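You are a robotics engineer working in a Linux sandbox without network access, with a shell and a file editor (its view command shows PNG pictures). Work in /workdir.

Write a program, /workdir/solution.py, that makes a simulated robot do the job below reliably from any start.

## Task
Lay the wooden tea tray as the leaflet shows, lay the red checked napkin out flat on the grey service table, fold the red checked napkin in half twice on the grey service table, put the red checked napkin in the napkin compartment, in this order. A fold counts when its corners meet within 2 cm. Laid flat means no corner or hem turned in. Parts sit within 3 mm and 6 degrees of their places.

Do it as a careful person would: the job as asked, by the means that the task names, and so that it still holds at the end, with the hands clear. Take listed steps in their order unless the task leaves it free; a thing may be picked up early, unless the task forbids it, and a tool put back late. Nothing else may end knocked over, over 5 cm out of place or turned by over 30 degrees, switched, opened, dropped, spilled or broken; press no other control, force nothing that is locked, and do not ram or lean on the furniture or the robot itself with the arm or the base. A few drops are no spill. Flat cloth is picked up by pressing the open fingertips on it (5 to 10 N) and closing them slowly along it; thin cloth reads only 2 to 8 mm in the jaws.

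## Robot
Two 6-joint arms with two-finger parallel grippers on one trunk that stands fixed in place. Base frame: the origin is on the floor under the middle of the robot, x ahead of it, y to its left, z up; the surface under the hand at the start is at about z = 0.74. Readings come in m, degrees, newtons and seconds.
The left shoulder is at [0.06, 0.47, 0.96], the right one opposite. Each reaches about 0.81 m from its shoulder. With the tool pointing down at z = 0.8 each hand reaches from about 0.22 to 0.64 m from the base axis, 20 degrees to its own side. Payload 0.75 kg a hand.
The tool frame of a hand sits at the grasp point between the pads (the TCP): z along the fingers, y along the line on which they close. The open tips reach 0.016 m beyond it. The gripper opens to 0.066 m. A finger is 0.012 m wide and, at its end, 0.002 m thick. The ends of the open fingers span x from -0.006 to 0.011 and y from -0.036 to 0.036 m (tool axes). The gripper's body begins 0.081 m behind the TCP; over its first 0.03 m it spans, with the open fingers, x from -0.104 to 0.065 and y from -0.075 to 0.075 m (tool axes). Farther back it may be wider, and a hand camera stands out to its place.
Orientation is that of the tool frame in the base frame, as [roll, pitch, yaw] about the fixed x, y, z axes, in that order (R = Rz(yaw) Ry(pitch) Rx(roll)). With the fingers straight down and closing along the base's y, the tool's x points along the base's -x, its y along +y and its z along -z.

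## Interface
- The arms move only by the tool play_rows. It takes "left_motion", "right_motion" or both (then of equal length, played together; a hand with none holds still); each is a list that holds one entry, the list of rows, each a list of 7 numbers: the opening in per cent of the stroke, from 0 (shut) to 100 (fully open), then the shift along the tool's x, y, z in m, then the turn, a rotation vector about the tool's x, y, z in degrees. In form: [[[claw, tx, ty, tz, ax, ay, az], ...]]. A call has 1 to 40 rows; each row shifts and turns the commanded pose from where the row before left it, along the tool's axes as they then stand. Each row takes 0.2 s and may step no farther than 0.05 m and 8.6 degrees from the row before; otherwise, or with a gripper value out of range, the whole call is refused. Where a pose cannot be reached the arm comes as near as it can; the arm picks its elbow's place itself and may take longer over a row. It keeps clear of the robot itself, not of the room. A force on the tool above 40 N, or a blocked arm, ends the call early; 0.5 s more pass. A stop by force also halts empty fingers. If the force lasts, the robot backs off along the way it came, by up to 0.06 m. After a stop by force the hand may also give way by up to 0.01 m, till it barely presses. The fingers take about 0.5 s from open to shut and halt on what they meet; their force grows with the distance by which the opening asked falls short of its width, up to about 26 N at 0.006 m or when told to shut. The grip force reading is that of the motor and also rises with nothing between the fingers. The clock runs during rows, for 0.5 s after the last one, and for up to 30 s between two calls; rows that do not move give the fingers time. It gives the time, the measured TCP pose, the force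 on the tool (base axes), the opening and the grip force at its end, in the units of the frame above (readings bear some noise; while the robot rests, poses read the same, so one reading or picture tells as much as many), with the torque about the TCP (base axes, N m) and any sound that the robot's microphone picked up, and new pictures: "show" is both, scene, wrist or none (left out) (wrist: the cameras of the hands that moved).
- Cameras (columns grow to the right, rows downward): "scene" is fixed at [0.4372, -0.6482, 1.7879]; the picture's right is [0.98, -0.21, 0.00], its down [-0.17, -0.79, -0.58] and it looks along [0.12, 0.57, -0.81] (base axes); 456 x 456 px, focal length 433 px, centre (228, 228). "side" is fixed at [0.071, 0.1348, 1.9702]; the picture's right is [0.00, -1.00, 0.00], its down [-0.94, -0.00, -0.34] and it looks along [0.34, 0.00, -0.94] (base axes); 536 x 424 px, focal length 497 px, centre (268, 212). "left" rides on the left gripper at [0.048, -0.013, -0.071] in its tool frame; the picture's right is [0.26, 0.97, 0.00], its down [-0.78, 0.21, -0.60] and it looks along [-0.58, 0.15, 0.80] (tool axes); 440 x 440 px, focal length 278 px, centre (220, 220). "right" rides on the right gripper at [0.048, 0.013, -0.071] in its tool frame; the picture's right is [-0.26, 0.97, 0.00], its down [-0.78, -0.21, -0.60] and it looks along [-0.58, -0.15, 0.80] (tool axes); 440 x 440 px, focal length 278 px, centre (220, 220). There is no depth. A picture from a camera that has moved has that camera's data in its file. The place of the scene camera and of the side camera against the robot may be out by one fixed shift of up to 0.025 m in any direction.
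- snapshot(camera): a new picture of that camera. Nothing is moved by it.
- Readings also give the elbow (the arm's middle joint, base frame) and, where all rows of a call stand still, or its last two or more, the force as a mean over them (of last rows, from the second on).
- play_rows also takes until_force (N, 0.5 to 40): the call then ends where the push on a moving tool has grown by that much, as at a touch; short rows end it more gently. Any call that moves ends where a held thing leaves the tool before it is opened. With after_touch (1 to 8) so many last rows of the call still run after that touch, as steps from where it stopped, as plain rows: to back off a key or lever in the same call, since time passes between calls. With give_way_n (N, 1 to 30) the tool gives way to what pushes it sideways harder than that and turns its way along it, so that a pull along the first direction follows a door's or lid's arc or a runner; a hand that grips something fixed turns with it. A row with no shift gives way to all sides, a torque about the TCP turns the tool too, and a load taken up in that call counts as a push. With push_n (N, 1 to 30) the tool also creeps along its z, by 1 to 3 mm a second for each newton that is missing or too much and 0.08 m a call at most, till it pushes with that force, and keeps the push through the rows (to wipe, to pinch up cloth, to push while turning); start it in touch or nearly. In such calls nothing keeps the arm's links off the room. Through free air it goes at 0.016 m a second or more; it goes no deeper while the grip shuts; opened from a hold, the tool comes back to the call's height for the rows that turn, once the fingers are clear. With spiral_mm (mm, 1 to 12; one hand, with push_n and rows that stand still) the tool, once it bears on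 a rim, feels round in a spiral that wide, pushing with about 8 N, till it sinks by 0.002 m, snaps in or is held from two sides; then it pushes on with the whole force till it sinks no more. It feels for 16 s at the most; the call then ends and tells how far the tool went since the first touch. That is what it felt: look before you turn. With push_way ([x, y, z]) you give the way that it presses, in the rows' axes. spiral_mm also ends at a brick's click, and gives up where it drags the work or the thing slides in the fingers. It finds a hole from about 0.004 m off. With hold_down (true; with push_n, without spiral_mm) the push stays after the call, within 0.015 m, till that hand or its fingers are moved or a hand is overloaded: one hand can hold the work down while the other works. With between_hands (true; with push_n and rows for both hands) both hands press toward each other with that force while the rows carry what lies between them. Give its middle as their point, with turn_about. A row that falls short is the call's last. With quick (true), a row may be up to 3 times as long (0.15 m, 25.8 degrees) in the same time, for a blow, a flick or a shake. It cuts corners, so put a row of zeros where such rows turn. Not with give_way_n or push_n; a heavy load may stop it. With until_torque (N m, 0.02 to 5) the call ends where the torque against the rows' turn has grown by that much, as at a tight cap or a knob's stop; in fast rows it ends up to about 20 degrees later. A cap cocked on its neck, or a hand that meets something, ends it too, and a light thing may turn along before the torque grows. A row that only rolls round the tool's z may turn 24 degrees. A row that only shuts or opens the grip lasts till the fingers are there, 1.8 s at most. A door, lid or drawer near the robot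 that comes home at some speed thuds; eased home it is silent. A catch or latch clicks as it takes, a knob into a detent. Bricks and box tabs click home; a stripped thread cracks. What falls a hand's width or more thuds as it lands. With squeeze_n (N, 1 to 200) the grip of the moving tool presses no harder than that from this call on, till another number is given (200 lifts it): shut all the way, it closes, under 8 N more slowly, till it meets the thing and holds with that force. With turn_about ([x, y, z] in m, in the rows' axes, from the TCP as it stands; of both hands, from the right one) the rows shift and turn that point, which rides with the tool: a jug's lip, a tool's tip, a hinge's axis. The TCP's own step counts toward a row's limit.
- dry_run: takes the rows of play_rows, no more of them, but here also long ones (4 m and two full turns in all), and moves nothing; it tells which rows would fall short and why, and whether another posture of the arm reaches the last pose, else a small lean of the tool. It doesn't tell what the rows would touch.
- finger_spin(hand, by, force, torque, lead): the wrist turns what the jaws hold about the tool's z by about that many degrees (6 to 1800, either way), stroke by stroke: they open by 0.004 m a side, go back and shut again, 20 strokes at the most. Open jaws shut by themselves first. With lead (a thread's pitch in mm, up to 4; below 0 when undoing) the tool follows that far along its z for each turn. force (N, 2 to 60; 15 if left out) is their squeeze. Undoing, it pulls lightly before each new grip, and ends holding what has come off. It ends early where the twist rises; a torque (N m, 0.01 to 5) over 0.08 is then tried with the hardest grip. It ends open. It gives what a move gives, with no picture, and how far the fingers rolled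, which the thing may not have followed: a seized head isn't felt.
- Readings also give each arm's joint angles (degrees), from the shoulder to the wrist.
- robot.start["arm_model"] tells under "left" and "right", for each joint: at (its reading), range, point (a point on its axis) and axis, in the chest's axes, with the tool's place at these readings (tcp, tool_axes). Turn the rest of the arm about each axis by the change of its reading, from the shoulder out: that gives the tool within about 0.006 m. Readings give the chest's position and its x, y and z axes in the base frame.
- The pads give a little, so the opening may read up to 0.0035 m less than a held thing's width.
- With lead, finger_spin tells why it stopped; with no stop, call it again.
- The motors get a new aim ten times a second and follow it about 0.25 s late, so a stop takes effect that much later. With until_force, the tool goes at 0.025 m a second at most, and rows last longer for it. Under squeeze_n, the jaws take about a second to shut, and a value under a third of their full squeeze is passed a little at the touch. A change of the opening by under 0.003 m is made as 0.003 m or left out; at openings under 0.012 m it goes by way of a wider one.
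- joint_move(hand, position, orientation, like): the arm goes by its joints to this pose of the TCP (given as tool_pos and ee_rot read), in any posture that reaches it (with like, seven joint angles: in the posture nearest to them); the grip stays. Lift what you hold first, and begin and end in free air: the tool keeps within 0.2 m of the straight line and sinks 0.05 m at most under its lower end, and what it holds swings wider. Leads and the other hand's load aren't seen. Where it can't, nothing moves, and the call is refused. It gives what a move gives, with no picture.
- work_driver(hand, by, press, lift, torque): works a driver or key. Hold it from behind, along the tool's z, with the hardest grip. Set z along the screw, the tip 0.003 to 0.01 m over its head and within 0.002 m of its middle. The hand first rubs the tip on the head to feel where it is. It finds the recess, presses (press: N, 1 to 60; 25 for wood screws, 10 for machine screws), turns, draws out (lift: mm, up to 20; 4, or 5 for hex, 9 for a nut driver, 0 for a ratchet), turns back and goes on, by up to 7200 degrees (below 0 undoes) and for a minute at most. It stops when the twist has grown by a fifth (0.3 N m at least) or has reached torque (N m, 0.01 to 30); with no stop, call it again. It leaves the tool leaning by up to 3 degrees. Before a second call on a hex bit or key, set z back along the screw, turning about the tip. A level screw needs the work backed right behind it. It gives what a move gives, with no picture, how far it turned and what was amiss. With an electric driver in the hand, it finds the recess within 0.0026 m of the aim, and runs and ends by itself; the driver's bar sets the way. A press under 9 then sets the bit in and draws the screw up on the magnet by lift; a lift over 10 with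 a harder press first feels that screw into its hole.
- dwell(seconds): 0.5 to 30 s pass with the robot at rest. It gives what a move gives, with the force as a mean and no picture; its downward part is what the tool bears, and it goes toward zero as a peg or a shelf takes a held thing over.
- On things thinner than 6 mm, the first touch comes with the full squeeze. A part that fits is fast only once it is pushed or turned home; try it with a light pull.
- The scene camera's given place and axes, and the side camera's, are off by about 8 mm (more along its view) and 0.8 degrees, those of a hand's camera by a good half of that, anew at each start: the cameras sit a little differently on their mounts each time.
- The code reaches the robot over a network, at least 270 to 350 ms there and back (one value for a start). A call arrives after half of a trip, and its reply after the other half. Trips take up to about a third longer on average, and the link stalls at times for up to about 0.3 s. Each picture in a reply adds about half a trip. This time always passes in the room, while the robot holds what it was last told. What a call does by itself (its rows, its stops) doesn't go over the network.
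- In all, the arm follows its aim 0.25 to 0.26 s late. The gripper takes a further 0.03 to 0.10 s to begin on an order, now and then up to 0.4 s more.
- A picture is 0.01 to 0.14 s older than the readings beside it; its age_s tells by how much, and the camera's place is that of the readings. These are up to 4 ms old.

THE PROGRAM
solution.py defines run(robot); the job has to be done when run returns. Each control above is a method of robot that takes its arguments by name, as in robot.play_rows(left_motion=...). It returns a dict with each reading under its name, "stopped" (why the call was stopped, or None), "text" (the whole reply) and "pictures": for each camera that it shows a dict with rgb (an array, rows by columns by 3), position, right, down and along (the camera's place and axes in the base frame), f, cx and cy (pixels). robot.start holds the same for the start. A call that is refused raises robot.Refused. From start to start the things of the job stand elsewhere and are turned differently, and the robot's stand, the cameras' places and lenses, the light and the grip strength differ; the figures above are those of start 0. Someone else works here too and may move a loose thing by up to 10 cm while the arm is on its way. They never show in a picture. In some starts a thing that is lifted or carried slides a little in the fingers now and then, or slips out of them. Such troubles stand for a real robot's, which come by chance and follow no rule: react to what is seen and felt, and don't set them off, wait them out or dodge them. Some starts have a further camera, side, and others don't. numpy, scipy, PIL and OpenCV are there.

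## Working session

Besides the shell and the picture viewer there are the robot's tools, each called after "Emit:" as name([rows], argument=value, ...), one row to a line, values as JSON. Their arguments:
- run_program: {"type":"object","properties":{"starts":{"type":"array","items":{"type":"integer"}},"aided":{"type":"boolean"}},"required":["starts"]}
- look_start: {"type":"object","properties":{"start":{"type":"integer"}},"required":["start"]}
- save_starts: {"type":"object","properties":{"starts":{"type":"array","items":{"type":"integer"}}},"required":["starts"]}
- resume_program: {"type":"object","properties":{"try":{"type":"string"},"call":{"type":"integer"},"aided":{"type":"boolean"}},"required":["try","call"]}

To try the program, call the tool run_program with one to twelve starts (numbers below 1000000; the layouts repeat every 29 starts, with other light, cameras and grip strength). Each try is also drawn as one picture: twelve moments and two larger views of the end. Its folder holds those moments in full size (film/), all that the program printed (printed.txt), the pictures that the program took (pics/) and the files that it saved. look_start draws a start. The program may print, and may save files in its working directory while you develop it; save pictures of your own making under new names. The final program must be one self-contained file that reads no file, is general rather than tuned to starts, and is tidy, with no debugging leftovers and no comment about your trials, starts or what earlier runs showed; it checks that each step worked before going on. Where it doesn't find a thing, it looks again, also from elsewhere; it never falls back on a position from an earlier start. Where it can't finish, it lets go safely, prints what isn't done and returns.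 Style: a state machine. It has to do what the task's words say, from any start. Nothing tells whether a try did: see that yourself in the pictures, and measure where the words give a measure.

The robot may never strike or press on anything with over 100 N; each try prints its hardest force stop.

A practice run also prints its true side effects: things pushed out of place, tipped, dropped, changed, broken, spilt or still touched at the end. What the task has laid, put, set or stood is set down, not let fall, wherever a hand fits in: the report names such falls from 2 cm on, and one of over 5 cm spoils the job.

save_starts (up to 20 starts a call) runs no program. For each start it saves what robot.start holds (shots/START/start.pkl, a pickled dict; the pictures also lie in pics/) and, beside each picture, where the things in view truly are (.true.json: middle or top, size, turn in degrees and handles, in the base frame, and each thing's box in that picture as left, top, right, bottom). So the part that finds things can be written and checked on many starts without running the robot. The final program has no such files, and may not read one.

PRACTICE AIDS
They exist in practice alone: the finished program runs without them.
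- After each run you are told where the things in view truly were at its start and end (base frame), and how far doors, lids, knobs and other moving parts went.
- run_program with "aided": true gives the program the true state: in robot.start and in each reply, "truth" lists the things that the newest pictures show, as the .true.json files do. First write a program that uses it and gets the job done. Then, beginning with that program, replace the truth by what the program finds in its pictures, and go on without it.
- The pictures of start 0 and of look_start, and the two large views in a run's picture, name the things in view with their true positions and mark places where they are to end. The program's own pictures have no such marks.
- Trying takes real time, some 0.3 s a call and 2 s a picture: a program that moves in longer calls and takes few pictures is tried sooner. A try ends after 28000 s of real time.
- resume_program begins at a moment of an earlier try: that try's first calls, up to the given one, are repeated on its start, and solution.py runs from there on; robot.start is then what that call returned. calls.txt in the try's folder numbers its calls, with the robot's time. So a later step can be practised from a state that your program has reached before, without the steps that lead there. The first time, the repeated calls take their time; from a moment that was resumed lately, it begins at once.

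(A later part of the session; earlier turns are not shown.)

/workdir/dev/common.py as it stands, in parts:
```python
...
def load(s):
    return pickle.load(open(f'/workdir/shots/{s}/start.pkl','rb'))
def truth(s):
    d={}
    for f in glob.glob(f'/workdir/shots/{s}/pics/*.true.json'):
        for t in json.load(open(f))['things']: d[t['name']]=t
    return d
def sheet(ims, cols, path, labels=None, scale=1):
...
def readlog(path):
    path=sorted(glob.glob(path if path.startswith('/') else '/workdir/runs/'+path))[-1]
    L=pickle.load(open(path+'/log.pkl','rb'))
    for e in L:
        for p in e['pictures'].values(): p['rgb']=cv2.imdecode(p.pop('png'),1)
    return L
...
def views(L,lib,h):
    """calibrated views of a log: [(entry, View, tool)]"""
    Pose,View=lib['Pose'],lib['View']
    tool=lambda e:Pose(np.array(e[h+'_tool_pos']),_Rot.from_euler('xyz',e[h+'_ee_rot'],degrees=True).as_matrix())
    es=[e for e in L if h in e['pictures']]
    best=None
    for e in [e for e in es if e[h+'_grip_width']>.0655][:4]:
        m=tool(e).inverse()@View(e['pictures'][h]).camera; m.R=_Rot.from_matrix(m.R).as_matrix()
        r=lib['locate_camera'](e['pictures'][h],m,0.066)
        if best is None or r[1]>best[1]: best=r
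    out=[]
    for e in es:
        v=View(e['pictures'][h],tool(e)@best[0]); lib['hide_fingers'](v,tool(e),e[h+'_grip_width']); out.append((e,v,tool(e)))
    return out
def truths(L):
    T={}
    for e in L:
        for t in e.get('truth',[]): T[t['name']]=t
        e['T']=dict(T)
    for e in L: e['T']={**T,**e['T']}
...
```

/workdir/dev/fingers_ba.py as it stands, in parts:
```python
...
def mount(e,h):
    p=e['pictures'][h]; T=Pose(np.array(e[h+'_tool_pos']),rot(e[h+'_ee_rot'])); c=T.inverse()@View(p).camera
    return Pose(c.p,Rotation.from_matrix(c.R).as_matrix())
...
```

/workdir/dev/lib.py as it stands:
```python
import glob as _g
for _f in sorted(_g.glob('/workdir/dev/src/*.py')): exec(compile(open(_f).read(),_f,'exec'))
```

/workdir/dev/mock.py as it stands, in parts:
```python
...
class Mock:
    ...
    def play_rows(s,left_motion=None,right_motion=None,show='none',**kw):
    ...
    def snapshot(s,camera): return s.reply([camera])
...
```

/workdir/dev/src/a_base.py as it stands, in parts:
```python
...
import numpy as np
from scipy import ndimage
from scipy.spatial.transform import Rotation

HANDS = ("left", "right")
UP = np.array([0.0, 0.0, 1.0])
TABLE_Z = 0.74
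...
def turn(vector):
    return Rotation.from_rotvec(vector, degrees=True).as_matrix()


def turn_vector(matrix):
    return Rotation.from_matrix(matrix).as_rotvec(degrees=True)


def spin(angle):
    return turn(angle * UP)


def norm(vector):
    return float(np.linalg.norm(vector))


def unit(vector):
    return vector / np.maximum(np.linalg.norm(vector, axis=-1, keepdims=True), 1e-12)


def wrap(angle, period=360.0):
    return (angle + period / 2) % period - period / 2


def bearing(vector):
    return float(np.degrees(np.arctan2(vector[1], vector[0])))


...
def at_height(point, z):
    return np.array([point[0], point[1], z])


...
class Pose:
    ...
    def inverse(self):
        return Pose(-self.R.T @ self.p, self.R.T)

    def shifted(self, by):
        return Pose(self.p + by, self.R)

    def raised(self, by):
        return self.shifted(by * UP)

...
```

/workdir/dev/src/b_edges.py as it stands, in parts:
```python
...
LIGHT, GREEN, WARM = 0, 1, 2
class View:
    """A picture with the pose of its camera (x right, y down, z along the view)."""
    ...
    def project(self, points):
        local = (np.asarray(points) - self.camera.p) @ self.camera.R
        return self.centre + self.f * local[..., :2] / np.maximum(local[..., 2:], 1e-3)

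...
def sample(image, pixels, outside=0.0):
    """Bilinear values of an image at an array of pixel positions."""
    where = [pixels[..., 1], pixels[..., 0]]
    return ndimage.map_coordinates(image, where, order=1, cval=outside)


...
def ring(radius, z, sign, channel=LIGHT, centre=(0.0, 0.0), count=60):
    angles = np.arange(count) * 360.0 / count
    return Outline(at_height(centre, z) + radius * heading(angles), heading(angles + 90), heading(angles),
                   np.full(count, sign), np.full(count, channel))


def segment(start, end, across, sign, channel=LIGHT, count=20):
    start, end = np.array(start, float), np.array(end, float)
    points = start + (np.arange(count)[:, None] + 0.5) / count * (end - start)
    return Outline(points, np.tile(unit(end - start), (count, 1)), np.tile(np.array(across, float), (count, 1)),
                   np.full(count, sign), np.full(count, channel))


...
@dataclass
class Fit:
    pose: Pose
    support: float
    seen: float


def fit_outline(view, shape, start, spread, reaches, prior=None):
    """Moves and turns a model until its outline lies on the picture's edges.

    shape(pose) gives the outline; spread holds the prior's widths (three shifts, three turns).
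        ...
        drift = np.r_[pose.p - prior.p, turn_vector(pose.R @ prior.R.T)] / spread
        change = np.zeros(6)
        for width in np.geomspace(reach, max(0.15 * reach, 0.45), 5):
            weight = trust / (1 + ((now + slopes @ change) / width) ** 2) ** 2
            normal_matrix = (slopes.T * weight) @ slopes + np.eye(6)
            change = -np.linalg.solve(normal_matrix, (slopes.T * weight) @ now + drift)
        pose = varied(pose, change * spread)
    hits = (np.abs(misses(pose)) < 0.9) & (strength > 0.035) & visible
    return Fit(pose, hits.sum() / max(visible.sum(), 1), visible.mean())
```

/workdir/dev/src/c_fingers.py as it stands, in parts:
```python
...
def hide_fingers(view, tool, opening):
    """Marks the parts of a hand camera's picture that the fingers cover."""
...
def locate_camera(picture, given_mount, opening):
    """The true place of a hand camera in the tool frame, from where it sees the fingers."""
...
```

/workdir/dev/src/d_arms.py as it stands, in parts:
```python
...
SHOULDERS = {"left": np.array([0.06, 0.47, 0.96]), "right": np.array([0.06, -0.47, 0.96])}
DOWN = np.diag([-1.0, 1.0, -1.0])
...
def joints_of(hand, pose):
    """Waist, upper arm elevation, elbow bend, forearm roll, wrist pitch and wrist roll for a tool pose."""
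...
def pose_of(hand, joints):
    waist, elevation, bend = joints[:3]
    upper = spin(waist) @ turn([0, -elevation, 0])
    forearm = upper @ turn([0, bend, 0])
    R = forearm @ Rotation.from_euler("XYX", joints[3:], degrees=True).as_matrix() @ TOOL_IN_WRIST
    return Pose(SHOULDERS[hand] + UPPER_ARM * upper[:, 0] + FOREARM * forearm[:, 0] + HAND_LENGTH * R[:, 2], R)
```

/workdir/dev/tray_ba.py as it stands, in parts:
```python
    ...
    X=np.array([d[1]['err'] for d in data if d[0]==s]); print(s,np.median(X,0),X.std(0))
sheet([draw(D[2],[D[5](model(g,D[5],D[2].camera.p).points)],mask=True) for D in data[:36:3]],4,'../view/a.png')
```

Emit:
run_program(starts=[100,101,102,103])

```text
start 100: the program ran to its end; ended at 128 s after 76 calls; force stops 0; side effects: none; picture: runs/007_start100/film.png
truly, at the start (base frame, m): small steel teapot middle [0.623, 0.293, 0.78], turned 59.0 degrees; tea infuser middle [0.477, 0.291, 0.764], turned 32.0 degrees; teapot lid middle [0.391, 0.471, 0.755], turned -51.0 degrees; clay cup middle [0.252, 0.272, 0.771], turned -36.0 degrees; red checked napkin middle [0.444, 0.046, 0.74], its own corners [[0.248, 0.178, 0.741], [0.311, -0.138, 0.741], [0.629, -0.081, 0.741], [0.566, 0.236, 0.741]], 100% lying open; grey service table top [0.52, 0.04, 0.74], turned -90.0 degrees; napkin compartment top [0.319, -0.305, 0.746], turned -90.0 degrees; wooden tea tray middle [0.388, -0.305, 0.753], turned -90.0 degrees; tea tray leaflet middle [0.731, -0.226, 0.873], turned -90.0 degrees
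truly, at the end (base frame, m): small steel teapot middle [0.623, 0.293, 0.78], turned 59.0 degrees; tea infuser middle [0.477, 0.291, 0.764], turned 32.0 degrees; teapot lid middle [0.391, 0.471, 0.755], turned -51.0 degrees; clay cup middle [0.252, 0.272, 0.771], turned -36.0 degrees; red checked napkin middle [0.444, 0.046, 0.74], its own corners [[0.248, 0.178, 0.741], [0.311, -0.138, 0.741], [0.629, -0.081, 0.741], [0.566, 0.236, 0.741]], 100% lying open; grey service table top [0.52, 0.04, 0.74], turned -90.0 degrees; napkin compartment top [0.319, -0.305, 0.746], turned -90.0 degrees; wooden tea tray middle [0.388, -0.305, 0.753], turned -90.0 degrees; tea tray leaflet middle [0.731, -0.226, 0.873], turned -90.0 degrees
done | real 184

start 101: the program ran to its end; ended at 139 s after 76 calls; force stops 0; side effects: none; picture: runs/007_start101/film.png
truly, at the start (base frame, m): small steel teapot middle [0.459, 0.448, 0.78], turned -82.0 degrees; tea infuser middle [0.294, 0.391, 0.764], turned 102.0 degrees; teapot lid middle [0.433, 0.311, 0.755], turned 35.0 degrees; clay cup middle [0.323, 0.486, 0.771], turned -23.0 degrees; red checked napkin middle [0.386, 0.087, 0.74], its own corners [[0.193, 0.219, 0.729], [0.252, -0.097, 0.741], [0.57, -0.041, 0.741], [0.509, 0.276, 0.741]], 100% lying open; grey service table top [0.57, 0.09, 0.74], turned -90.0 degrees; napkin compartment top [0.369, -0.255, 0.746], turned -90.0 degrees; wooden tea tray middle [0.438, -0.255, 0.753], turned -90.0 degrees
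truly, at the end (base frame, m): small steel teapot middle [0.459, 0.448, 0.78], turned -82.0 degrees; tea infuser middle [0.294, 0.391, 0.764], turned 102.0 degrees; teapot lid middle [0.433, 0.311, 0.755], turned 35.0 degrees; clay cup middle [0.323, 0.486, 0.771], turned -23.0 degrees; red checked napkin middle [0.386, 0.087, 0.74], its own corners [[0.193, 0.219, 0.729], [0.252, -0.097, 0.741], [0.57, -0.041, 0.741], [0.509, 0.276, 0.741]], 100% lying open; grey service table top [0.57, 0.09, 0.74], turned -90.0 degrees; napkin compartment top [0.369, -0.255, 0.746], turned -90.0 degrees; wooden tea tray middle [0.438, -0.255, 0.753], turned -90.0 degrees
done | real 196

start 102: the program ran to its end; ended at 130 s after 76 calls; force stops 0; side effects: none; picture: runs/007_start102/film.png
truly, at the start (base frame, m): small steel teapot middle [0.591, 0.38, 0.78], turned -140.0 degrees; tea infuser middle [0.345, 0.328, 0.764], turned -103.0 degrees; teapot lid middle [0.457, 0.404, 0.755], turned -177.0 degrees; clay cup middle [0.439, 0.546, 0.771], turned 44.0 degrees; red checked napkin middle [0.467, 0.069, 0.74], its own corners [[0.267, 0.196, 0.741], [0.339, -0.119, 0.741], [0.655, -0.053, 0.746], [0.583, 0.262, 0.741]], 100% lying open; grey service table top [0.57, 0.09, 0.74], turned -90.0 degrees; napkin compartment top [0.369, -0.255, 0.746], turned -90.0 degrees; wooden tea tray middle [0.438, -0.255, 0.753], turned -90.0 degrees
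truly, at the end (base frame, m): small steel teapot middle [0.591, 0.38, 0.78], turned -140.0 degrees; tea infuser middle [0.345, 0.328, 0.764], turned -103.0 degrees; teapot lid middle [0.457, 0.404, 0.755], turned -177.0 degrees; clay cup middle [0.439, 0.546, 0.771], turned 44.0 degrees; red checked napkin middle [0.467, 0.069, 0.74], its own corners [[0.267, 0.196, 0.741], [0.339, -0.119, 0.741], [0.655, -0.053, 0.746], [0.583, 0.262, 0.741]], 100% lying open; grey service table top [0.57, 0.09, 0.74], turned -90.0 degrees; napkin compartment top [0.369, -0.255, 0.746], turned -90.0 degrees; wooden tea tray middle [0.438, -0.255, 0.753], turned -90.0 degrees
done | real 185

start 103: the program ran to its end; ended at 123 s after 76 calls; force stops 0; side effects: none; picture: runs/007_start103/film.png
truly, at the start (base frame, m): small steel teapot middle [0.455, 0.462, 0.78], turned 22.0 degrees; tea infuser middle [0.442, 0.28, 0.764], turned -171.0 degrees; teapot lid middle [0.23, 0.309, 0.755], turned -72.0 degrees; clay cup middle [0.353, 0.308, 0.771], turned -106.0 degrees; red checked napkin middle [0.442, 0.073, 0.74], its own corners [[0.253, 0.215, 0.741], [0.3, -0.104, 0.741], [0.62, -0.064, 0.741], [0.573, 0.256, 0.741]], 100% lying open; grey service table top [0.52, 0.04, 0.74], turned -90.0 degrees; napkin compartment top [0.319, -0.305, 0.746], turned -90.0 degrees; wooden tea tray middle [0.388, -0.305, 0.753], turned -90.0 degrees; tea tray leaflet middle [0.72, -0.075, 0.873], turned -87.0 degrees
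truly, at the end (base frame, m): small steel teapot middle [0.455, 0.462, 0.78], turned 22.0 degrees; tea infuser middle [0.442, 0.28, 0.764], turned -171.0 degrees; teapot lid middle [0.23, 0.309, 0.755], turned -72.0 degrees; clay cup middle [0.353, 0.308, 0.771], turned -106.0 degrees; red checked napkin middle [0.442, 0.073, 0.74], its own corners [[0.253, 0.215, 0.741], [0.3, -0.104, 0.741], [0.62, -0.064, 0.741], [0.573, 0.256, 0.741]], 100% lying open; grey service table top [0.52, 0.04, 0.74], turned -90.0 degrees; napkin compartment top [0.319, -0.305, 0.746], turned -90.0 degrees; wooden tea tray middle [0.388, -0.305, 0.753], turned -90.0 degrees; tea tray leaflet middle [0.72, -0.075, 0.873], turned -87.0 degrees
done | real 185
```

```bash
cd /workdir/dev; cat > slack.py <<'E'
from common import *
from lib import *
np.set_printoptions(precision=2)
def rd(e,h): return Pose(np.array(e[h+'_tool_pos']),Rotation.from_euler('xyz',e[h+'_ee_rot'],degrees=True).as_matrix())
import __main__
rows=[]
for s in (100,101,102,103):
    L=readlog(f'007_start{s}')
    for h in HANDS:
        X=[]
        for a,b in zip(L[1:],L[2:]):
            if b['tag']=='dwell' and s==100: print('dwell',(rd(b,h).p-rd(a,h).p)*1000)
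            if b['tag']!='small' or 'notes' not in a: continue
            c0,c=joints_of(h,a['notes']['cmd'][h]),joints_of(h,b['notes']['cmd'][h]); m0,m=joints_of(h,rd(a,h)),joints_of(h,rd(b,h))
            still=sum(1 for r in b['kw'][h+'_motion'][0] if not any(r[1:]))
            X.append(np.r_[c-m,m-m0,m,still,np.hypot(*(rd(b,h).p-SHOULDERS[h])[:2])])
        X=np.array(X); rows.append(X); o=[]
        for j in range(6):
            k=np.abs(X[:,6+j])>.25; sg=np.sign(X[k,6+j]); A=np.c_[np.ones(k.sum()),sg]; x=np.linalg.lstsq(A,X[k,j],rcond=None)[0]
            o.append('%5.2f±%4.2f(%4.2f)'%(*x,(A@x-X[k,j]).std()))
        print(s,h[0],*o)
X=np.concatenate(rows)
import matplotlib; matplotlib.use('Agg'); import matplotlib.pyplot as plt
f,ax=plt.subplots(3,6,figsize=(16,8))
for j in range(6):
    ax[0,j].scatter(X[:,6+j],X[:,j],c=X[:,18],s=6); k=np.abs(X[:,6+j])>.25
    ax[1,j].scatter(X[k,19],X[k,j],c=np.sign(X[k,6+j]),s=6,cmap='bwr'); ax[2,j].scatter(X[k,12+j],X[k,j],c=np.sign(X[k,6+j]),s=6,cmap='bwr')
plt.tight_layout(); plt.savefig('../view/a.png',dpi=80)
E
python3 slack.py; cat ../runs/007_start100/out.txt
```

```text
dwell [ 0.2  0.3 -0.4]
dwell [-0.3  0.2 -0.5]
dwell [-0.2  0.1 -0.1]
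dwell [-0.1  0.  -0.2]
100 l -0.01±0.14(0.17)  0.76±0.55(0.32) -0.32±0.37(0.15)  0.12±0.21(0.21) -0.19±0.29(0.21) -0.07±0.17(0.28)
dwell [-0.7 -0.2 -0.2]
dwell [-0.7  0.3 -1.2]
dwell [-0.1  0.1  0.8]
dwell [-0.2 -0.2  0.2]
100 r  0.04±0.10(0.14)  0.83±0.62(0.30) -0.29±0.37(0.20) -0.10±0.17(0.23) -0.20±0.14(0.24)  0.24±0.05(0.23)
101 l -0.05±0.16(0.16)  0.68±0.62(0.20) -0.63±0.44(0.17) -0.01±0.16(0.25)  0.12±0.23(0.21)  0.15±0.11(0.26)
101 r -0.04±0.10(0.16)  0.71±0.61(0.36) -0.41±0.42(0.20)  0.04±0.21(0.23) -0.09±0.21(0.22) -0.01±0.16(0.23)
102 l -0.06±0.10(0.18)  0.70±0.56(0.28) -0.47±0.38(0.36)  0.05±0.20(0.19) -0.03±0.24(0.35) -0.15±0.07(0.24)
102 r -0.01±0.09(0.17)  0.74±0.54(0.30) -0.46±0.35(0.39)  0.15±0.18(0.17)  0.01±0.18(0.28)  0.04±0.11(0.24)
103 l  0.04±0.16(0.17)  0.65±0.62(0.31) -0.47±0.47(0.24) -0.06±0.15(0.20) -0.14±0.18(0.26)  0.03±0.13(0.26)
103 r  0.06±0.09(0.18)  0.87±0.62(0.21) -0.46±0.38(0.30)  0.15±0.16(0.22) -0.03±0.15(0.34) -0.05±-0.03(0.29)
 [0.3795, 0.3297, 0.9756] [179.7, -0.7, 180.0] 1.3
 [0.3799, -0.3296, 0.9715] [-179.4, -1.3, 180.0] 3.1
doneTraceback (most recent call last):
  File "/workdir/dev/slack.py", line 23, in <module>
    import matplotlib; matplotlib.use('Agg'); import matplotlib.pyplot as plt
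    ^^^^^^^^^^^^^^^^^
ModuleNotFoundError: No module named 'matplotlib'
```

```bash
cd /workdir/dev; cat >> common.py <<'E'
def scatter(x,y,c=None,w=260,h=220,title=''):
    im=np.full((h,w,3),255,np.uint8); x=np.asarray(x,float); y=np.asarray(y,float); c=np.zeros(len(x),int) if c is None else np.asarray(c,int)
    x0,x1,y0,y1=x.min(),x.max(),y.min(),y.max(); U=lambda a:10+(a-x0)/(x1-x0+1e-12)*(w-20); V=lambda b:h-16-(b-y0)/(y1-y0+1e-12)*(h-36)
    cv2.line(im,(0,int(V(0))),(w,int(V(0))),(200,200,200)); cv2.line(im,(int(np.clip(U(0),-9,w+9)),0),(int(np.clip(U(0),-9,w+9)),h),(200,200,200))
    for a,b,k in zip(x,y,c): cv2.circle(im,(int(U(a)),int(V(b))),1,[(220,0,0),(0,0,220),(0,160,0),(200,0,200),(0,0,0)][k%5],-1)
    cv2.putText(im,'%s y %.3g..%.3g'%(title,y0,y1),(2,12),0,.4,(0,0,0)); cv2.putText(im,'x %.3g..%.3g'%(x0,x1),(2,h-3),0,.4,(0,0,0)); cv2.rectangle(im,(0,0),(w-1,h-1),(0,0,0))
    return im
E
python3 - <<'E'
s=open('/workdir/dev/slack.py').read().split('import matplotlib')[0].replace("if b['tag']=='dwell' and s==100","if 0")
s+='''
ims=[scatter(X[:,6+j],X[:,j],X[:,18],title='e%d vs dm'%j) for j in range(6)]
for col in (lambda j:19,lambda j:12+j):
  for j in range(6):
    k=np.abs(X[:,6+j])>.25; ims.append(scatter(X[k,col(j)],X[k,j],X[k,6+j]>0))
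sheet(ims,6,'../view/a.png')
'''
open('/workdir/dev/slack.py','w').write(s)
E
python3 slack.py >/dev/null
```

```text
(no output)
```

View /workdir/view/a.png

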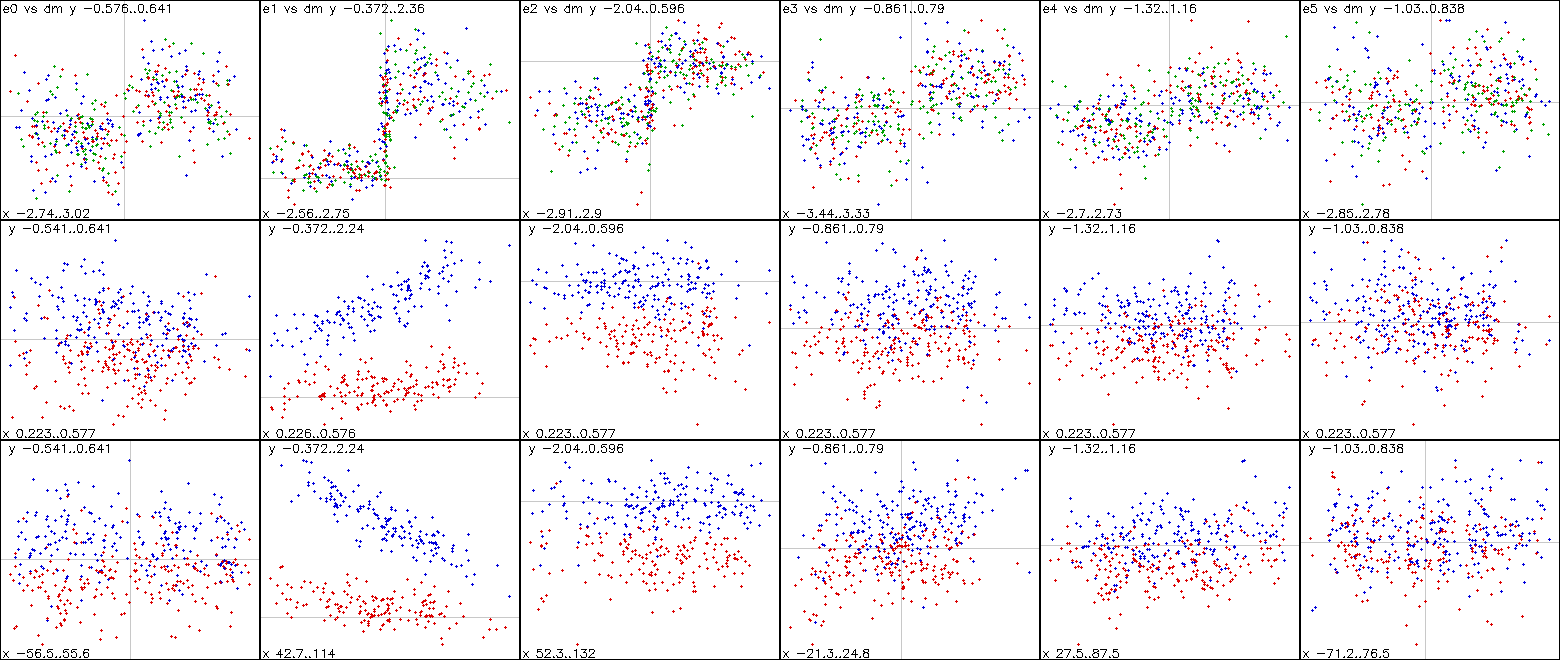

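```bash
cd /workdir/dev; cat >> src/d_arms.py <<'E'


def within_reach(hand, pose):
    """Whether the arm takes this pose with some room left in every joint."""
    waist, elevation, bend, roll, pitch, wrist_roll = joints_of(hand, pose)
    return (abs(waist) < 110 and 12 < elevation < 125 and 27 < bend < 150
            and abs(roll) < 100 and 18 < pitch < 119 and abs(wrist_roll) < 165)


def joint_lag(joints, direction):
    """How far the command has to lead the joints against sag and friction, by the way each last moved."""
    lever = np.cos(np.radians(joints[1]))
    friction = np.array([0.1, 0.39 + 0.55 * lever, 0.34, 0.15, 0.17, 0.1])
    return np.array([0, lever, 0, 0, 0, 0]) + friction * direction


def hand_axes(hand, point, lean=0.0, roll=0.0):
    """Fingers down, leaning away from the shoulder towards a point, rolled about their own axis."""
    return spin(bearing(point - SHOULDERS[hand])) @ turn([0, -lean, 0]) @ spin(roll) @ DOWN


def between(start, end, share):
    return Pose(start.p + share * (end.p - start.p), turn(share * turn_vector(end.R @ start.R.T)) @ start.R)


class Arm:
    """One arm: its latest readings, its calibration and the state of its joints' friction."""

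    def __init__(self, hand, start):
        self.hand = hand
        self.offsets, self.shift = np.zeros(6), np.zeros(3)
        self.direction = np.zeros(6)
        self.claw = FULL_OPENING
        self.read(start)
        given = self.reading.inverse() @ View(start["pictures"][hand]).camera
        self.given_mount = self.mount = Pose(given.p, turn(turn_vector(given.R)))

    def read(self, reply):
        angles = Rotation.from_euler("xyz", reply[self.hand + "_ee_rot"], degrees=True)
        self.reading = Pose(np.array(reply[self.hand + "_tool_pos"], float), angles.as_matrix())
        self.opening = reply[self.hand + "_grip_width"]
        self.squeeze = reply[self.hand + "_finger_force"]
        self.force = np.array(reply[self.hand + "_wrist_force"], float)

    def corrected(self, reading):
        return pose_of(self.hand, joints_of(self.hand, reading) + self.offsets).shifted(self.shift)

    @property
    def pose(self):
        return self.corrected(self.reading)

    def view(self, picture):
        view = View(picture, self.pose @ self.mount)
        hide_fingers(view, self.pose, self.opening)
        return view

    def rows(self, poses, openings):
        """The rows that take the tool through these true poses, and the joints' direction after each."""
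        joints, direction = joints_of(self.hand, self.reading), self.direction
        command = pose_of(self.hand, joints + joint_lag(joints, direction))
        rows, directions = [], []
        for pose, opening in zip(poses, openings):
            wanted = joints_of(self.hand, pose.shifted(-self.shift)) - self.offsets
            direction, joints = np.clip(direction + (wanted - joints) / 0.06, -1, 1), wanted
            following = pose_of(self.hand, joints + joint_lag(joints, direction))
            step, command = command.inverse() @ following, following
            rows.append([100 * opening / FULL_OPENING, *step.p, *turn_vector(step.R)])
            directions.append(direction)
        return np.round(rows, 6), directions


class Rig:
    """The two arms and the calls that move them. Poses are true poses of the tool, by hand."""

    def __init__(self, robot):
        self.robot = robot
        self.arms = {hand: Arm(hand, robot.start) for hand in HANDS}
        self.views = {}

    def __getitem__(self, hand):
        return self.arms[hand]

    def play(self, rows, show=False, **options):
        """Plays rows by hand; gives the reason if the call was stopped."""
        motions = {hand + "_motion": [np.asarray(rows[hand], float).tolist()] for hand in rows}
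        reply = self.robot.play_rows(**motions, show="wrist" if show else "none", **options)
        for arm in self.arms.values():
            arm.read(reply)
        for hand in rows:
            self[hand].claw = rows[hand][-1][0] / 100 * FULL_OPENING
        self.views = {hand: self[hand].view(picture) for hand, picture in reply["pictures"].items()}
        return reply["stopped"]

    def follow(self, paths, opening=None, step=0.03, rest=0, show=False, **options):
        """Takes the hands through their lists of poses in step with each other."""
        poses = {hand: [self[hand].pose] for hand in paths}
        for leg in zip(*paths.values()):
            starts = [poses[hand][-1] for hand in paths]
            count = int(np.ceil(max(max(norm(b.p - a.p) / step, norm(turn_vector(b.R @ a.R.T)) / 5.5, 0.1)
                                    for a, b in zip(starts, leg))))
            for hand, a, b in zip(paths, starts, leg):
                poses[hand] += [between(a, b, (k + 1) / count) for k in range(count)]
        rows, directions = {}, {}
        for hand in paths:
            arm, route = self[hand], poses[hand][1:] + rest * poses[hand][-1:]
            rows[hand], directions[hand] = arm.rows(route, [arm.claw if opening is None else opening] * len(route))
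        total = len(route)
        for part in np.array_split(np.arange(total), -(-total // 40)):
            stopped = self.play({hand: rows[hand][part] for hand in paths}, show and part[-1] == total - 1, **options)
            for hand in paths:
                self[hand].direction = directions[hand][part[-1]]
            if stopped:
                return stopped
        return None

    def go(self, hand, *poses, **options):
        return self.follow({hand: poses}, **options)

    def settle(self, goals, within=0.001, tries=5, **options):
        """Repeats a move until the readings agree with the goals."""
        for _ in range(tries):
            away = {hand: [goal] for hand, goal in goals.items() if norm(self[hand].pose.p - goal.p) > within
                    or norm(turn_vector(self[hand].pose.R @ goal.R.T)) > 500 * within}
            if not away or self.follow(away, rest=1, **options):
                return

    def grip(self, hands, opening, rows=3, **options):
        """Opens or shuts the fingers evenly over so many rows, with the hands at rest."""
        ramps = {hand: np.linspace(self[hand].claw, opening, rows + 1)[1:] for hand in hands}
        return self.play({hand: [[100 * width / FULL_OPENING] + 6 * [0] for width in ramp]
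                          for hand, ramp in ramps.items()}, **options)

    def look(self, hand):
        return self[hand].view(self.robot.snapshot(camera=hand)["pictures"][hand])
E
cat > src/e_tray.py <<'E'


# ---------------------------------------------------------------- the tray, and calibration on it

TRAY_HALF, TRAY_HEIGHT, TRAY_FLOOR, MAT_TOP = (0.176, 0.123), 0.026, 0.006, 0.008
LARGE_MAT, SMALL_MAT = np.array([0.103, -0.036, MAT_TOP]), np.array([0.103, 0.074, MAT_TOP])
MAT_RADII = (0.046, 0.031)
COMPARTMENT, COMPARTMENT_HALF = np.array([-0.069, 0.0, TRAY_FLOOR]), (0.1, 0.116)


class Plan:
    """A grid on a level plane onto which pictures are laid flat; rows run along x, columns along y."""

    def __init__(self, low, high, cell, z=TABLE_Z):
        self.low, self.cell = at_height(low, z), cell
        counts = np.round((np.array(high[:2]) - low[:2]) / cell).astype(int)
        self.points = self.at(np.moveaxis(np.indices(counts), 0, -1))

    def at(self, cells):
        cells = np.asarray(cells, float)
        return self.low + self.cell * np.concatenate([cells, 0 * cells[..., :1]], -1)

    def cells(self, points):
        return (np.asarray(points) - self.low)[..., :2] / self.cell

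    def laid(self, view, image):
        return sample(image, view.project(self.points)).astype(np.float32)


def tray_outline(pose, view):
    eye = pose.inverse()(view.camera.p)
    outline = (ring(MAT_RADII[0], MAT_TOP, -1, GREEN, LARGE_MAT) + ring(MAT_RADII[1], MAT_TOP, -1, GREEN, SMALL_MAT, 40))
    for axis in (0, 1):
        for side in (1, -1):
            out, half_side = side * np.eye(3)[axis], TRAY_HALF[1 - axis] * np.eye(3)[1 - axis]
            middle = out * TRAY_HALF[axis] + UP * (0.0 if eye @ out > TRAY_HALF[axis] else TRAY_HEIGHT)
            outline += segment(middle - half_side, middle + half_side, out, -1, WARM, 30)
    return outline


def spot_tray(view, near, span):
    """The tray's rough pose in one picture: two green discs on a wooden oblong."""
    plan = Plan(near[:2] - span - 0.22, near[:2] + span + 0.22, 0.005, TABLE_Z + MAT_TOP)
    green = plan.laid(view, np.clip(view.channels[GREEN] / 0.3, -1, 1) * view.clear)
    local = Plan(np.array([-0.22, -0.22]), np.array([0.225, 0.225]), plan.cell).points * [1, 1, 0]
    best = (-np.inf, None)
    for yaw in range(-180, 180, 5):
        points = local @ spin(yaw)
        on_mat = sum(np.linalg.norm((points - mat)[..., :2], axis=-1) < radius
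                     for mat, radius in zip((LARGE_MAT, SMALL_MAT), MAT_RADII))
        beyond = np.max(np.abs(points[..., :2]) - TRAY_HALF, -1)
        pattern = 5.0 * on_mat - 1.0 * (beyond < 0) + 1.0 * (np.abs(beyond - 0.0125) < 0.0125)
        match = cv2.matchTemplate(green, pattern.astype(np.float32), cv2.TM_CCORR)
        cell = np.unravel_index(np.argmax(match), match.shape)
        if match[cell] > best[0]:
            best = match[cell], Pose(at_height(plan.at(cell) + 0.22, TABLE_Z), spin(yaw))
    return best[1]


def fit_tray(view, start, reaches=(16, 12, 8, 6, 4, 3, 2)):
    return fit_outline(view, lambda pose: tray_outline(pose, view), start, [0.015] * 3 + [4] * 3, reaches)


def calibrate(rig, sightings, tray):
    """Finds the joint offsets of the arms, and the tray's pose, that explain all sightings of the tray."""
    usual = [[0.3, 0.1, 0.8], [0.5, 0.15, 0.8], [0.3, 0.45, 0.8], [0.5, 0.4, 0.8]]
    spread = np.array([1.0, 1.0, 1.0, 3.0, 2.0, 2.0, 0.006, 0.006, 0.006])

    def applied(x):
        for hand, values in zip(HANDS, x[3:].reshape(2, 9) * spread):
            rig[hand].offsets, rig[hand].shift = values[:6], values[6:]
        return Pose(tray.p + [0.01 * x[0], 0.01 * x[1], 0], spin(x[2]) @ tray.R)

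    def misses(x):
        pose, found = applied(x), [0.1 * x[:3], x[3:]]
        for hand, reading, view, fit in sightings:
            view.camera = rig[hand].corrected(reading) @ rig[hand].mount
            miss = np.sum((view.project(pose(fit.points)) - fit.edges) * fit.normal, 1)
            found.append(miss * 10 / np.sqrt(len(miss)))
        for hand, side in zip(HANDS, (1, -1)):
            for point in np.array(usual) * [1, side, 1]:
                found.append((rig[hand].corrected(Pose(point, DOWN)).p - point) / 0.006)
        return np.concatenate(found)

    start = np.concatenate([np.zeros(3)] + [np.r_[rig[hand].offsets, rig[hand].shift] / spread for hand in HANDS])
    return applied(least_squares(misses, start, max_nfev=8).x)


def viewpoint(arm, target, distance, lean, roll, lowest=TABLE_Z + 0.15):
    """A tool pose that puts a point just above the middle of the hand's picture, leaning no more than it has to."""
    ray = arm.mount.R @ unit(np.array([0.0, -0.2, 1.0]))
    for tried in range(lean, 70, 3):
        axes = hand_axes(arm.hand, target, tried, roll)
        pose = Pose(target - axes @ (arm.mount.p + distance * ray), axes)
        pose = pose.raised(max(lowest - pose.p[2], 0.0))
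        if within_reach(arm.hand, pose):
            return pose
    return None
E
python3 - <<'E'
import re
p='/workdir/dev/src/b_edges.py'; s=open(p).read()
s=s.replace('''class Fit:
    pose: Pose
    support: float
    seen: float
''','''class Fit:
    """A fitted pose, the shares of the outline that were confirmed and in view, and the confirming edges."""
    pose: Pose
    support: float
    seen: float
    points: np.ndarray
    edges: np.ndarray
    normal: np.ndarray
''').replace("visible.mean())","visible.mean(), outline.points[hits], edges[hits], normal[hits])")
open(p,'w').write(s)
p='/workdir/dev/src/a_base.py'; s=open(p).read()
s=s.replace("from scipy import ndimage\n","from scipy import ndimage\nfrom scipy.optimize import least_squares\n")
open(p,'w').write(s)
E
cat > /tmp/t.py <<'E'
import sys,time; sys.path.insert(0,'/workdir/dev')
from common import *
from lib import *
np.set_printoptions(precision=2)
class R_:pass
for d in sorted(glob.glob('/workdir/runs/006_*')):
    L=readlog(d); truths(L); r=R_(); r.start=L[0]; rig=Rig(r); arm=rig['right']
    es=[e for e in L if 'right' in e['pictures']][1:]
    arm.mount,sup=locate_camera(es[0]['pictures']['right'],arm.given_mount,.066)
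    S=[]; tray=Pose(np.array([.44,-.28,.74])); t=time.time(); o=[]
    for k,e in enumerate(es):
        arm.read(e); v=arm.view(e['pictures']['right'])
        st=spot_tray(v,tray.p,.15) if k==0 else tray
        f=fit_tray(v,st); o.append(round(f.support,2))
        if k==0: print(d[-2:],'spot',st.p-e['T']['wooden tea tray']['centre'],bearing(st.R[:,0]),'%.1f'%(time.time()-t)); tray=st
        if k<5: S.append(('right',arm.reading,v,f)); tray=calibrate(rig,S,tray)
        else: o[-1]='%.1f/%.1f'%(norm(f.pose(LARGE_MAT)-tray(LARGE_MAT))*1000,norm(turn_vector(f.pose.R@tray.R.T)))
    print('  ',*o,'| tray',(tray.p-e['T']['wooden tea tray']['centre'])[:2]*1000,'%.2f'%bearing(tray.R[:,0]),arm.offsets,arm.shift*1000,'%.1f'%(time.time()-t))
E
python3 /tmp/t.py
```

```text
40 spot [-0.01  0.03 -0.01] 0.0 0.2
   1.0 1.0 1.0 1.0 1.0 0.7/0.2 0.9/0.2 0.2/0.2 0.7/0.4 0.6/0.3 0.1/0.3 0.3/0.2 0.7/0.1 0.5/0.2 0.6/0.2 | tray [-2.  -0.3] -0.34 [ 1.13 -0.6  -0.64 -4.71  1.55  2.47] [ 0.01  3.84 -0.24] 1.3
41 spot [-0.01  0.03 -0.01] 0.0 0.2
   1.0 1.0 1.0 1.0 1.0 0.1/0.2 0.4/0.2 0.5/0.1 0.5/0.2 0.6/0.2 0.8/0.2 1.1/0.4 0.3/0.2 0.4/0.2 0.5/0.1 | tray [-2.37 -1.15] -0.72 [ 1.06 -0.21  0.02 -4.2   1.24  1.91] [1.92 4.01 1.27] 1.1
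44 spot [-0.01  0.   -0.01] 0.0 0.2
   1.0 1.0 1.0 1.0 1.0 0.4/0.2 0.4/0.2 0.3/0.3 0.4/0.3 0.3/0.1 0.4/0.2 0.4/0.3 0.5/0.1 0.6/0.3 0.3/0.3 | tray [-0.15 -2.05] -0.20 [ 0.47 -0.31  0.11 -2.09 -0.94 -1.  ] [-1.84  0.73  2.27] 1.3
47 spot [-0.    0.01 -0.01] 0.0 0.2
   1.0 1.0 0.99 0.99 1.0 0.8/0.0 0.7/0.3 0.7/0.2 0.9/0.3 0.7/0.1 0.8/0.3 0.6/0.2 0.9/0.2 1.2/0.2 0.7/0.2 | tray [-0.14 -0.45] -0.00 [ 0.36 -0.55 -0.7  -1.64  0.55  0.32] [-1.47  0.86 -0.1 ] 1.2
49 spot [ 0.    0.01 -0.01] 0.0 0.2
   0.99 1.0 0.99 0.97 1.0 0.6/0.1 0.7/0.2 0.7/0.2 1.1/0.4 0.7/0.1 0.4/0.3 0.7/0.3 0.5/0.3 0.8/0.2 0.8/0.4 | tray [-1.37  1.13] 0.58 [ 0.27 -0.21  0.49 -0.82  0.61  1.03] [3.96 2.09 3.12] 1.2
53 spot [-0.   -0.   -0.01] 0.0 0.2
   1.0 1.0 1.0 1.0 1.0 0.7/0.4 0.6/0.2 0.6/0.3 1.0/0.3 0.9/0.2 1.0/0.4 0.6/0.3 1.3/0.5 1.0/0.4 0.9/0.3 | tray [ 0.65 -1.95] 0.05 [ 0.03 -0.06  0.34 -0.12 -0.94  0.21] [-0.56 -0.25  1.97] 1.2
55 spot [ 0.01 -0.01 -0.01] 0.0 0.2
   1.0 0.99 1.0 1.0 1.0 0.2/0.3 0.7/0.1 0.6/0.2 0.4/0.2 0.2/0.3 0.2/0.3 0.8/0.2 0.4/0.3 0.5/0.3 1.0/0.3 | tray [-0.12  1.45] 0.36 [-0.17 -0.08 -0.77  0.6   1.39 -1.67] [ 0.05 -0.19 -3.35] 1.3
61 spot [ 0.01 -0.   -0.01] 0.0 0.2
   1.0 1.0 1.0 1.0 1.0 0.3/0.2 0.6/0.2 0.8/0.2 0.6/0.2 0.7/0.2 0.9/0.3 0.5/0.2 0.6/0.3 1.8/0.5 0.9/0.2 | tray [-1.92  1.54] 0.21 [ 0.32 -0.25 -1.06 -1.29  2.91 -1.97] [ 2.01  2.19 -3.34] 1.3
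```

```bash
cd /workdir/dev; cat > /tmp/t.py <<'E'
import sys,time; sys.path.insert(0,'/workdir/dev')
from common import *
from lib import *
np.set_printoptions(precision=2)
class R_:pass
r=R_(); r.start=load(0); rig=Rig(r)
for t in ([.388,-.305,.75],[.488,-.255,.75]):
  t=np.array(t)
  for h,V in (('left',[(.42,20,0),(.36,35,-60),(.34,35,60),(.30,40,125)]),('right',[(.33,0,0),(.28,0,-70),(.28,0,60),(.22,20,20),(.22,0,-25)])):
    for d,l,ro in V:
        P=viewpoint(rig[h],t+[.05,0,0],d,l,ro)
        if P is None: print(h,d,l,ro,None); continue
        C=P@rig[h].mount; print(h,d,l,ro,P.p,'lean %.0f slant %.0f'%(np.degrees(np.arccos(-P.R[2,2])),np.degrees(np.arccos(-unit(t+[.05,0,0]-C.p)[2]))),joints_of(h,P).round())
X=np.array([[load(s)[h+'_tool_pos'] for h in HANDS] for s in range(40)]); print(X.min(0),X.max(0)); print(np.sort(np.linalg.norm(X[:,0]-X[:,1],axis=1))[:3])
E
python3 /tmp/t.py
```

```text
left 0.42 20 0 [ 0.3  -0.11  0.98] lean 23 slant 48 [-68.  35.  29.   1.  73.  -4.]
left 0.36 35 -60 [ 0.41 -0.09  0.92] lean 35 slant 55 [-56.  35.  45.  -6.  45.  71.]
left 0.34 35 60 [ 0.28 -0.19  0.91] lean 41 slant 52 [-74.  29.  37.   9.  41. -74.]
left 0.3 40 125 [ 0.34 -0.21  0.91] lean 55 slant 38 [ -69.   25.   36.   10.   24. -137.]
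right 0.33 0 0 [ 0.35 -0.32  0.98] lean 0 slant 25 [ 28.  83. 100.   0.  73.   4.]
right 0.28 0 -70 [ 0.41 -0.24  0.93] lean 0 slant 25 [33. 64. 85. -0. 70. 80.]
right 0.28 0 60 [ 0.41 -0.37  0.93] lean 0 slant 25 [ 16.  73.  96.   0.  66. -68.]
right 0.22 20 20 [ 0.36 -0.34  0.89] lean 20 slant 39 [ 23.  85. 124.   0.  31. -21.]
right 0.22 0 -25 [ 0.4  -0.29  0.89] lean 0 slant 24 [28. 67. 97.  0. 60. 29.]
left 0.42 20 0 [ 0.37 -0.07  0.97] lean 26 slant 51 [-60.  40.  42.   2.  63.  -4.]
left 0.36 35 -60 [ 0.49 -0.04  0.92] lean 35 slant 55 [-49.  33.  42.  -6.  46.  71.]
left 0.34 35 60 [ 0.36 -0.16  0.91] lean 41 slant 52 [-66.  27.  33.   9.  43. -74.]
left 0.3 40 125 [ 0.42 -0.18  0.91] lean 55 slant 38 [ -62.   23.   32.   10.   26. -136.]
right 0.33 0 0 [ 0.45 -0.27  0.98] lean 0 slant 25 [27. 62. 73.  0. 80.  3.]
right 0.28 0 -70 [ 0.5  -0.19  0.93] lean 0 slant 25 [32. 43. 49.  0. 83. 78.]
right 0.28 0 60 [ 0.51 -0.32  0.93] lean 0 slant 25 [ 18.  53.  67.   0.  76. -66.]
right 0.22 20 20 [ 0.46 -0.29  0.89] lean 20 slant 39 [ 24.  67. 100.   0.  37. -21.]
right 0.22 0 -25 [ 0.5  -0.24  0.89] lean 0 slant 24 [28. 47. 66.  0. 71. 28.]
[[ 0.33  0.2   0.98]
 [ 0.28 -0.12  0.95]] [[0.45 0.4  1.08]
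 [0.35 0.   1.08]]
[0.25 0.26 0.26]
```

```bash
cd /workdir/dev; cat > /tmp/t.py <<'E'
import sys,time; sys.path.insert(0,'/workdir/dev')
from common import *
from lib import *
np.set_printoptions(precision=2)
for s in range(29):
    T=truth(s); N=T['red checked napkin']; C=np.array(N['own_corners']); c=C.mean(0)
    P=[T[n]['centre'][:2] for n in ['small steel teapot','tea infuser','teapot lid','clay cup'] if n in T]
    print(s,c[:2],'%3.0f'%wrap(bearing(C[1]-C[0]),90),np.array(T['wooden tea tray']['centre'][:2]),'ymin %.2f ymax %.2f xmax %.2f'%(C[:,1].min(),C[:,1].max(),C[:,0].max()),[tuple(np.round(p,2).tolist()) for p in P if p[1]<.34], np.round(T['tea tray leaflet']['centre'][:2],2) if 'tea tray leaflet' in T else '')
E
python3 /tmp/t.py
```

```text
0 [0.43 0.05]  -5 [ 0.44 -0.26] ymin -0.13 ymax 0.22 xmax 0.61 [(0.39, 0.27), (0.59, 0.27)] 
1 [0.41 0.01]   2 [ 0.44 -0.3 ] ymin -0.16 ymax 0.17 xmax 0.58 [(0.39, 0.27), (0.5, 0.22)] 
2 [0.41 0.01]  10 [ 0.39 -0.3 ] ymin -0.17 ymax 0.20 xmax 0.60 [(0.5, 0.24), (0.29, 0.22)] [ 0.7  -0.18]
3 [0.46 0.03]  -1 [ 0.49 -0.3 ] ymin -0.14 ymax 0.20 xmax 0.62 [(0.54, 0.22), (0.58, 0.33)] 
4 [0.37 0.02]   3 [ 0.39 -0.3 ] ymin -0.15 ymax 0.19 xmax 0.54 [(0.67, 0.23), (0.43, 0.2), (0.31, 0.28)] [ 0.71 -0.1 ]
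5 [0.43 0.05]  25 [ 0.44 -0.26] ymin -0.13 ymax 0.26 xmax 0.64 [(0.45, 0.29), (0.65, 0.27), (0.31, 0.29)] [ 0.74 -0.15]
6 [0.38 0.06]  -1 [ 0.44 -0.26] ymin -0.11 ymax 0.23 xmax 0.54 [(0.44, 0.27)] 
7 [0.43 0.04]  13 [ 0.39 -0.3 ] ymin -0.15 ymax 0.23 xmax 0.63 [(0.44, 0.27), (0.31, 0.29), (0.69, 0.26)] 
8 [0.43 0.08]   4 [ 0.39 -0.3 ] ymin -0.09 ymax 0.25 xmax 0.60 [(0.42, 0.32)] 
9 [0.43 0.07]  15 [ 0.44 -0.26] ymin -0.13 ymax 0.26 xmax 0.63 [(0.42, 0.31), (0.28, 0.34)] 
10 [ 0.38 -0.  ]   6 [ 0.39 -0.3 ] ymin -0.18 ymax 0.17 xmax 0.56 [(0.67, 0.23), (0.47, 0.21)] 
11 [0.42 0.08] -20 [ 0.39 -0.3 ] ymin -0.13 ymax 0.29 xmax 0.62 [(0.23, 0.21)] [ 0.7  -0.27]
12 [0.39 0.09]  -1 [ 0.39 -0.26] ymin -0.08 ymax 0.26 xmax 0.56 [(0.37, 0.28)] 
13 [0.44 0.05]  11 [ 0.39 -0.3 ] ymin -0.14 ymax 0.23 xmax 0.63 [(0.62, 0.29), (0.48, 0.29), (0.25, 0.27)] 
14 [0.38 0.09]  11 [ 0.44 -0.26] ymin -0.10 ymax 0.28 xmax 0.57 [(0.43, 0.31)] [ 0.76 -0.06]
15 [0.46 0.07]  13 [ 0.44 -0.26] ymin -0.12 ymax 0.26 xmax 0.66 [(0.34, 0.33)] 
16 [0.44 0.08]   8 [ 0.39 -0.3 ] ymin -0.10 ymax 0.26 xmax 0.62 [(0.44, 0.28), (0.23, 0.31), (0.35, 0.31)] [ 0.72 -0.08]
17 [0.41 0.11]  14 [ 0.44 -0.26] ymin -0.09 ymax 0.30 xmax 0.60 [(0.6, 0.32)] 
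18 [0.39 0.07] -23 [ 0.44 -0.26] ymin -0.13 ymax 0.28 xmax 0.60 [(0.48, 0.28), (0.3, 0.31)] 
19 [0.45 0.03]   3 [ 0.44 -0.3 ] ymin -0.14 ymax 0.20 xmax 0.62 [(0.49, 0.3), (0.37, 0.23)] 
20 [0.39 0.  ]  10 [ 0.39 -0.3 ] ymin -0.18 ymax 0.19 xmax 0.58 [(0.46, 0.22), (0.39, 0.33)] 
21 [0.45 0.13]   3 [ 0.44 -0.26] ymin -0.04 ymax 0.30 xmax 0.62 [(0.63, 0.29)] 
22 [0.4  0.08]  -3 [ 0.44 -0.26] ymin -0.09 ymax 0.26 xmax 0.57 [(0.37, 0.28)] [ 0.74 -0.13]
23 [0.36 0.02]  -8 [ 0.39 -0.3 ] ymin -0.16 ymax 0.21 xmax 0.55 [(0.39, 0.24), (0.24, 0.29)] [ 0.74 -0.15]
24 [0.43 0.05] -17 [ 0.39 -0.3 ] ymin -0.15 ymax 0.26 xmax 0.63 [(0.51, 0.29), (0.34, 0.27)] [ 0.7  -0.17]
25 [0.46 0.09] -11 [ 0.44 -0.26] ymin -0.10 ymax 0.28 xmax 0.65 [(0.49, 0.32), (0.32, 0.31)] Traceback (most recent call last):
  File "/tmp/t.py", line 8, in <module>
    print(s,c[:2],'%3.0f'%wrap(bearing(C[1]-C[0]),90),np.array(T['wooden tea tray']['centre'][:2]),'ymin %.2f ymax %.2f xmax %.2f'%(C[:,1].min(),C[:,1].max(),C[:,0].max()),[tuple(np.round(p,2).tolist()) for p in P if p[1]<.34], np.round(T['tea tray leaflet']['centre'][:2],2) if 'tea tray leaflet' in T else '')
                                                               ~^^^^^^^^^^^^^^^^^^^
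KeyError: 'wooden tea tray'
```

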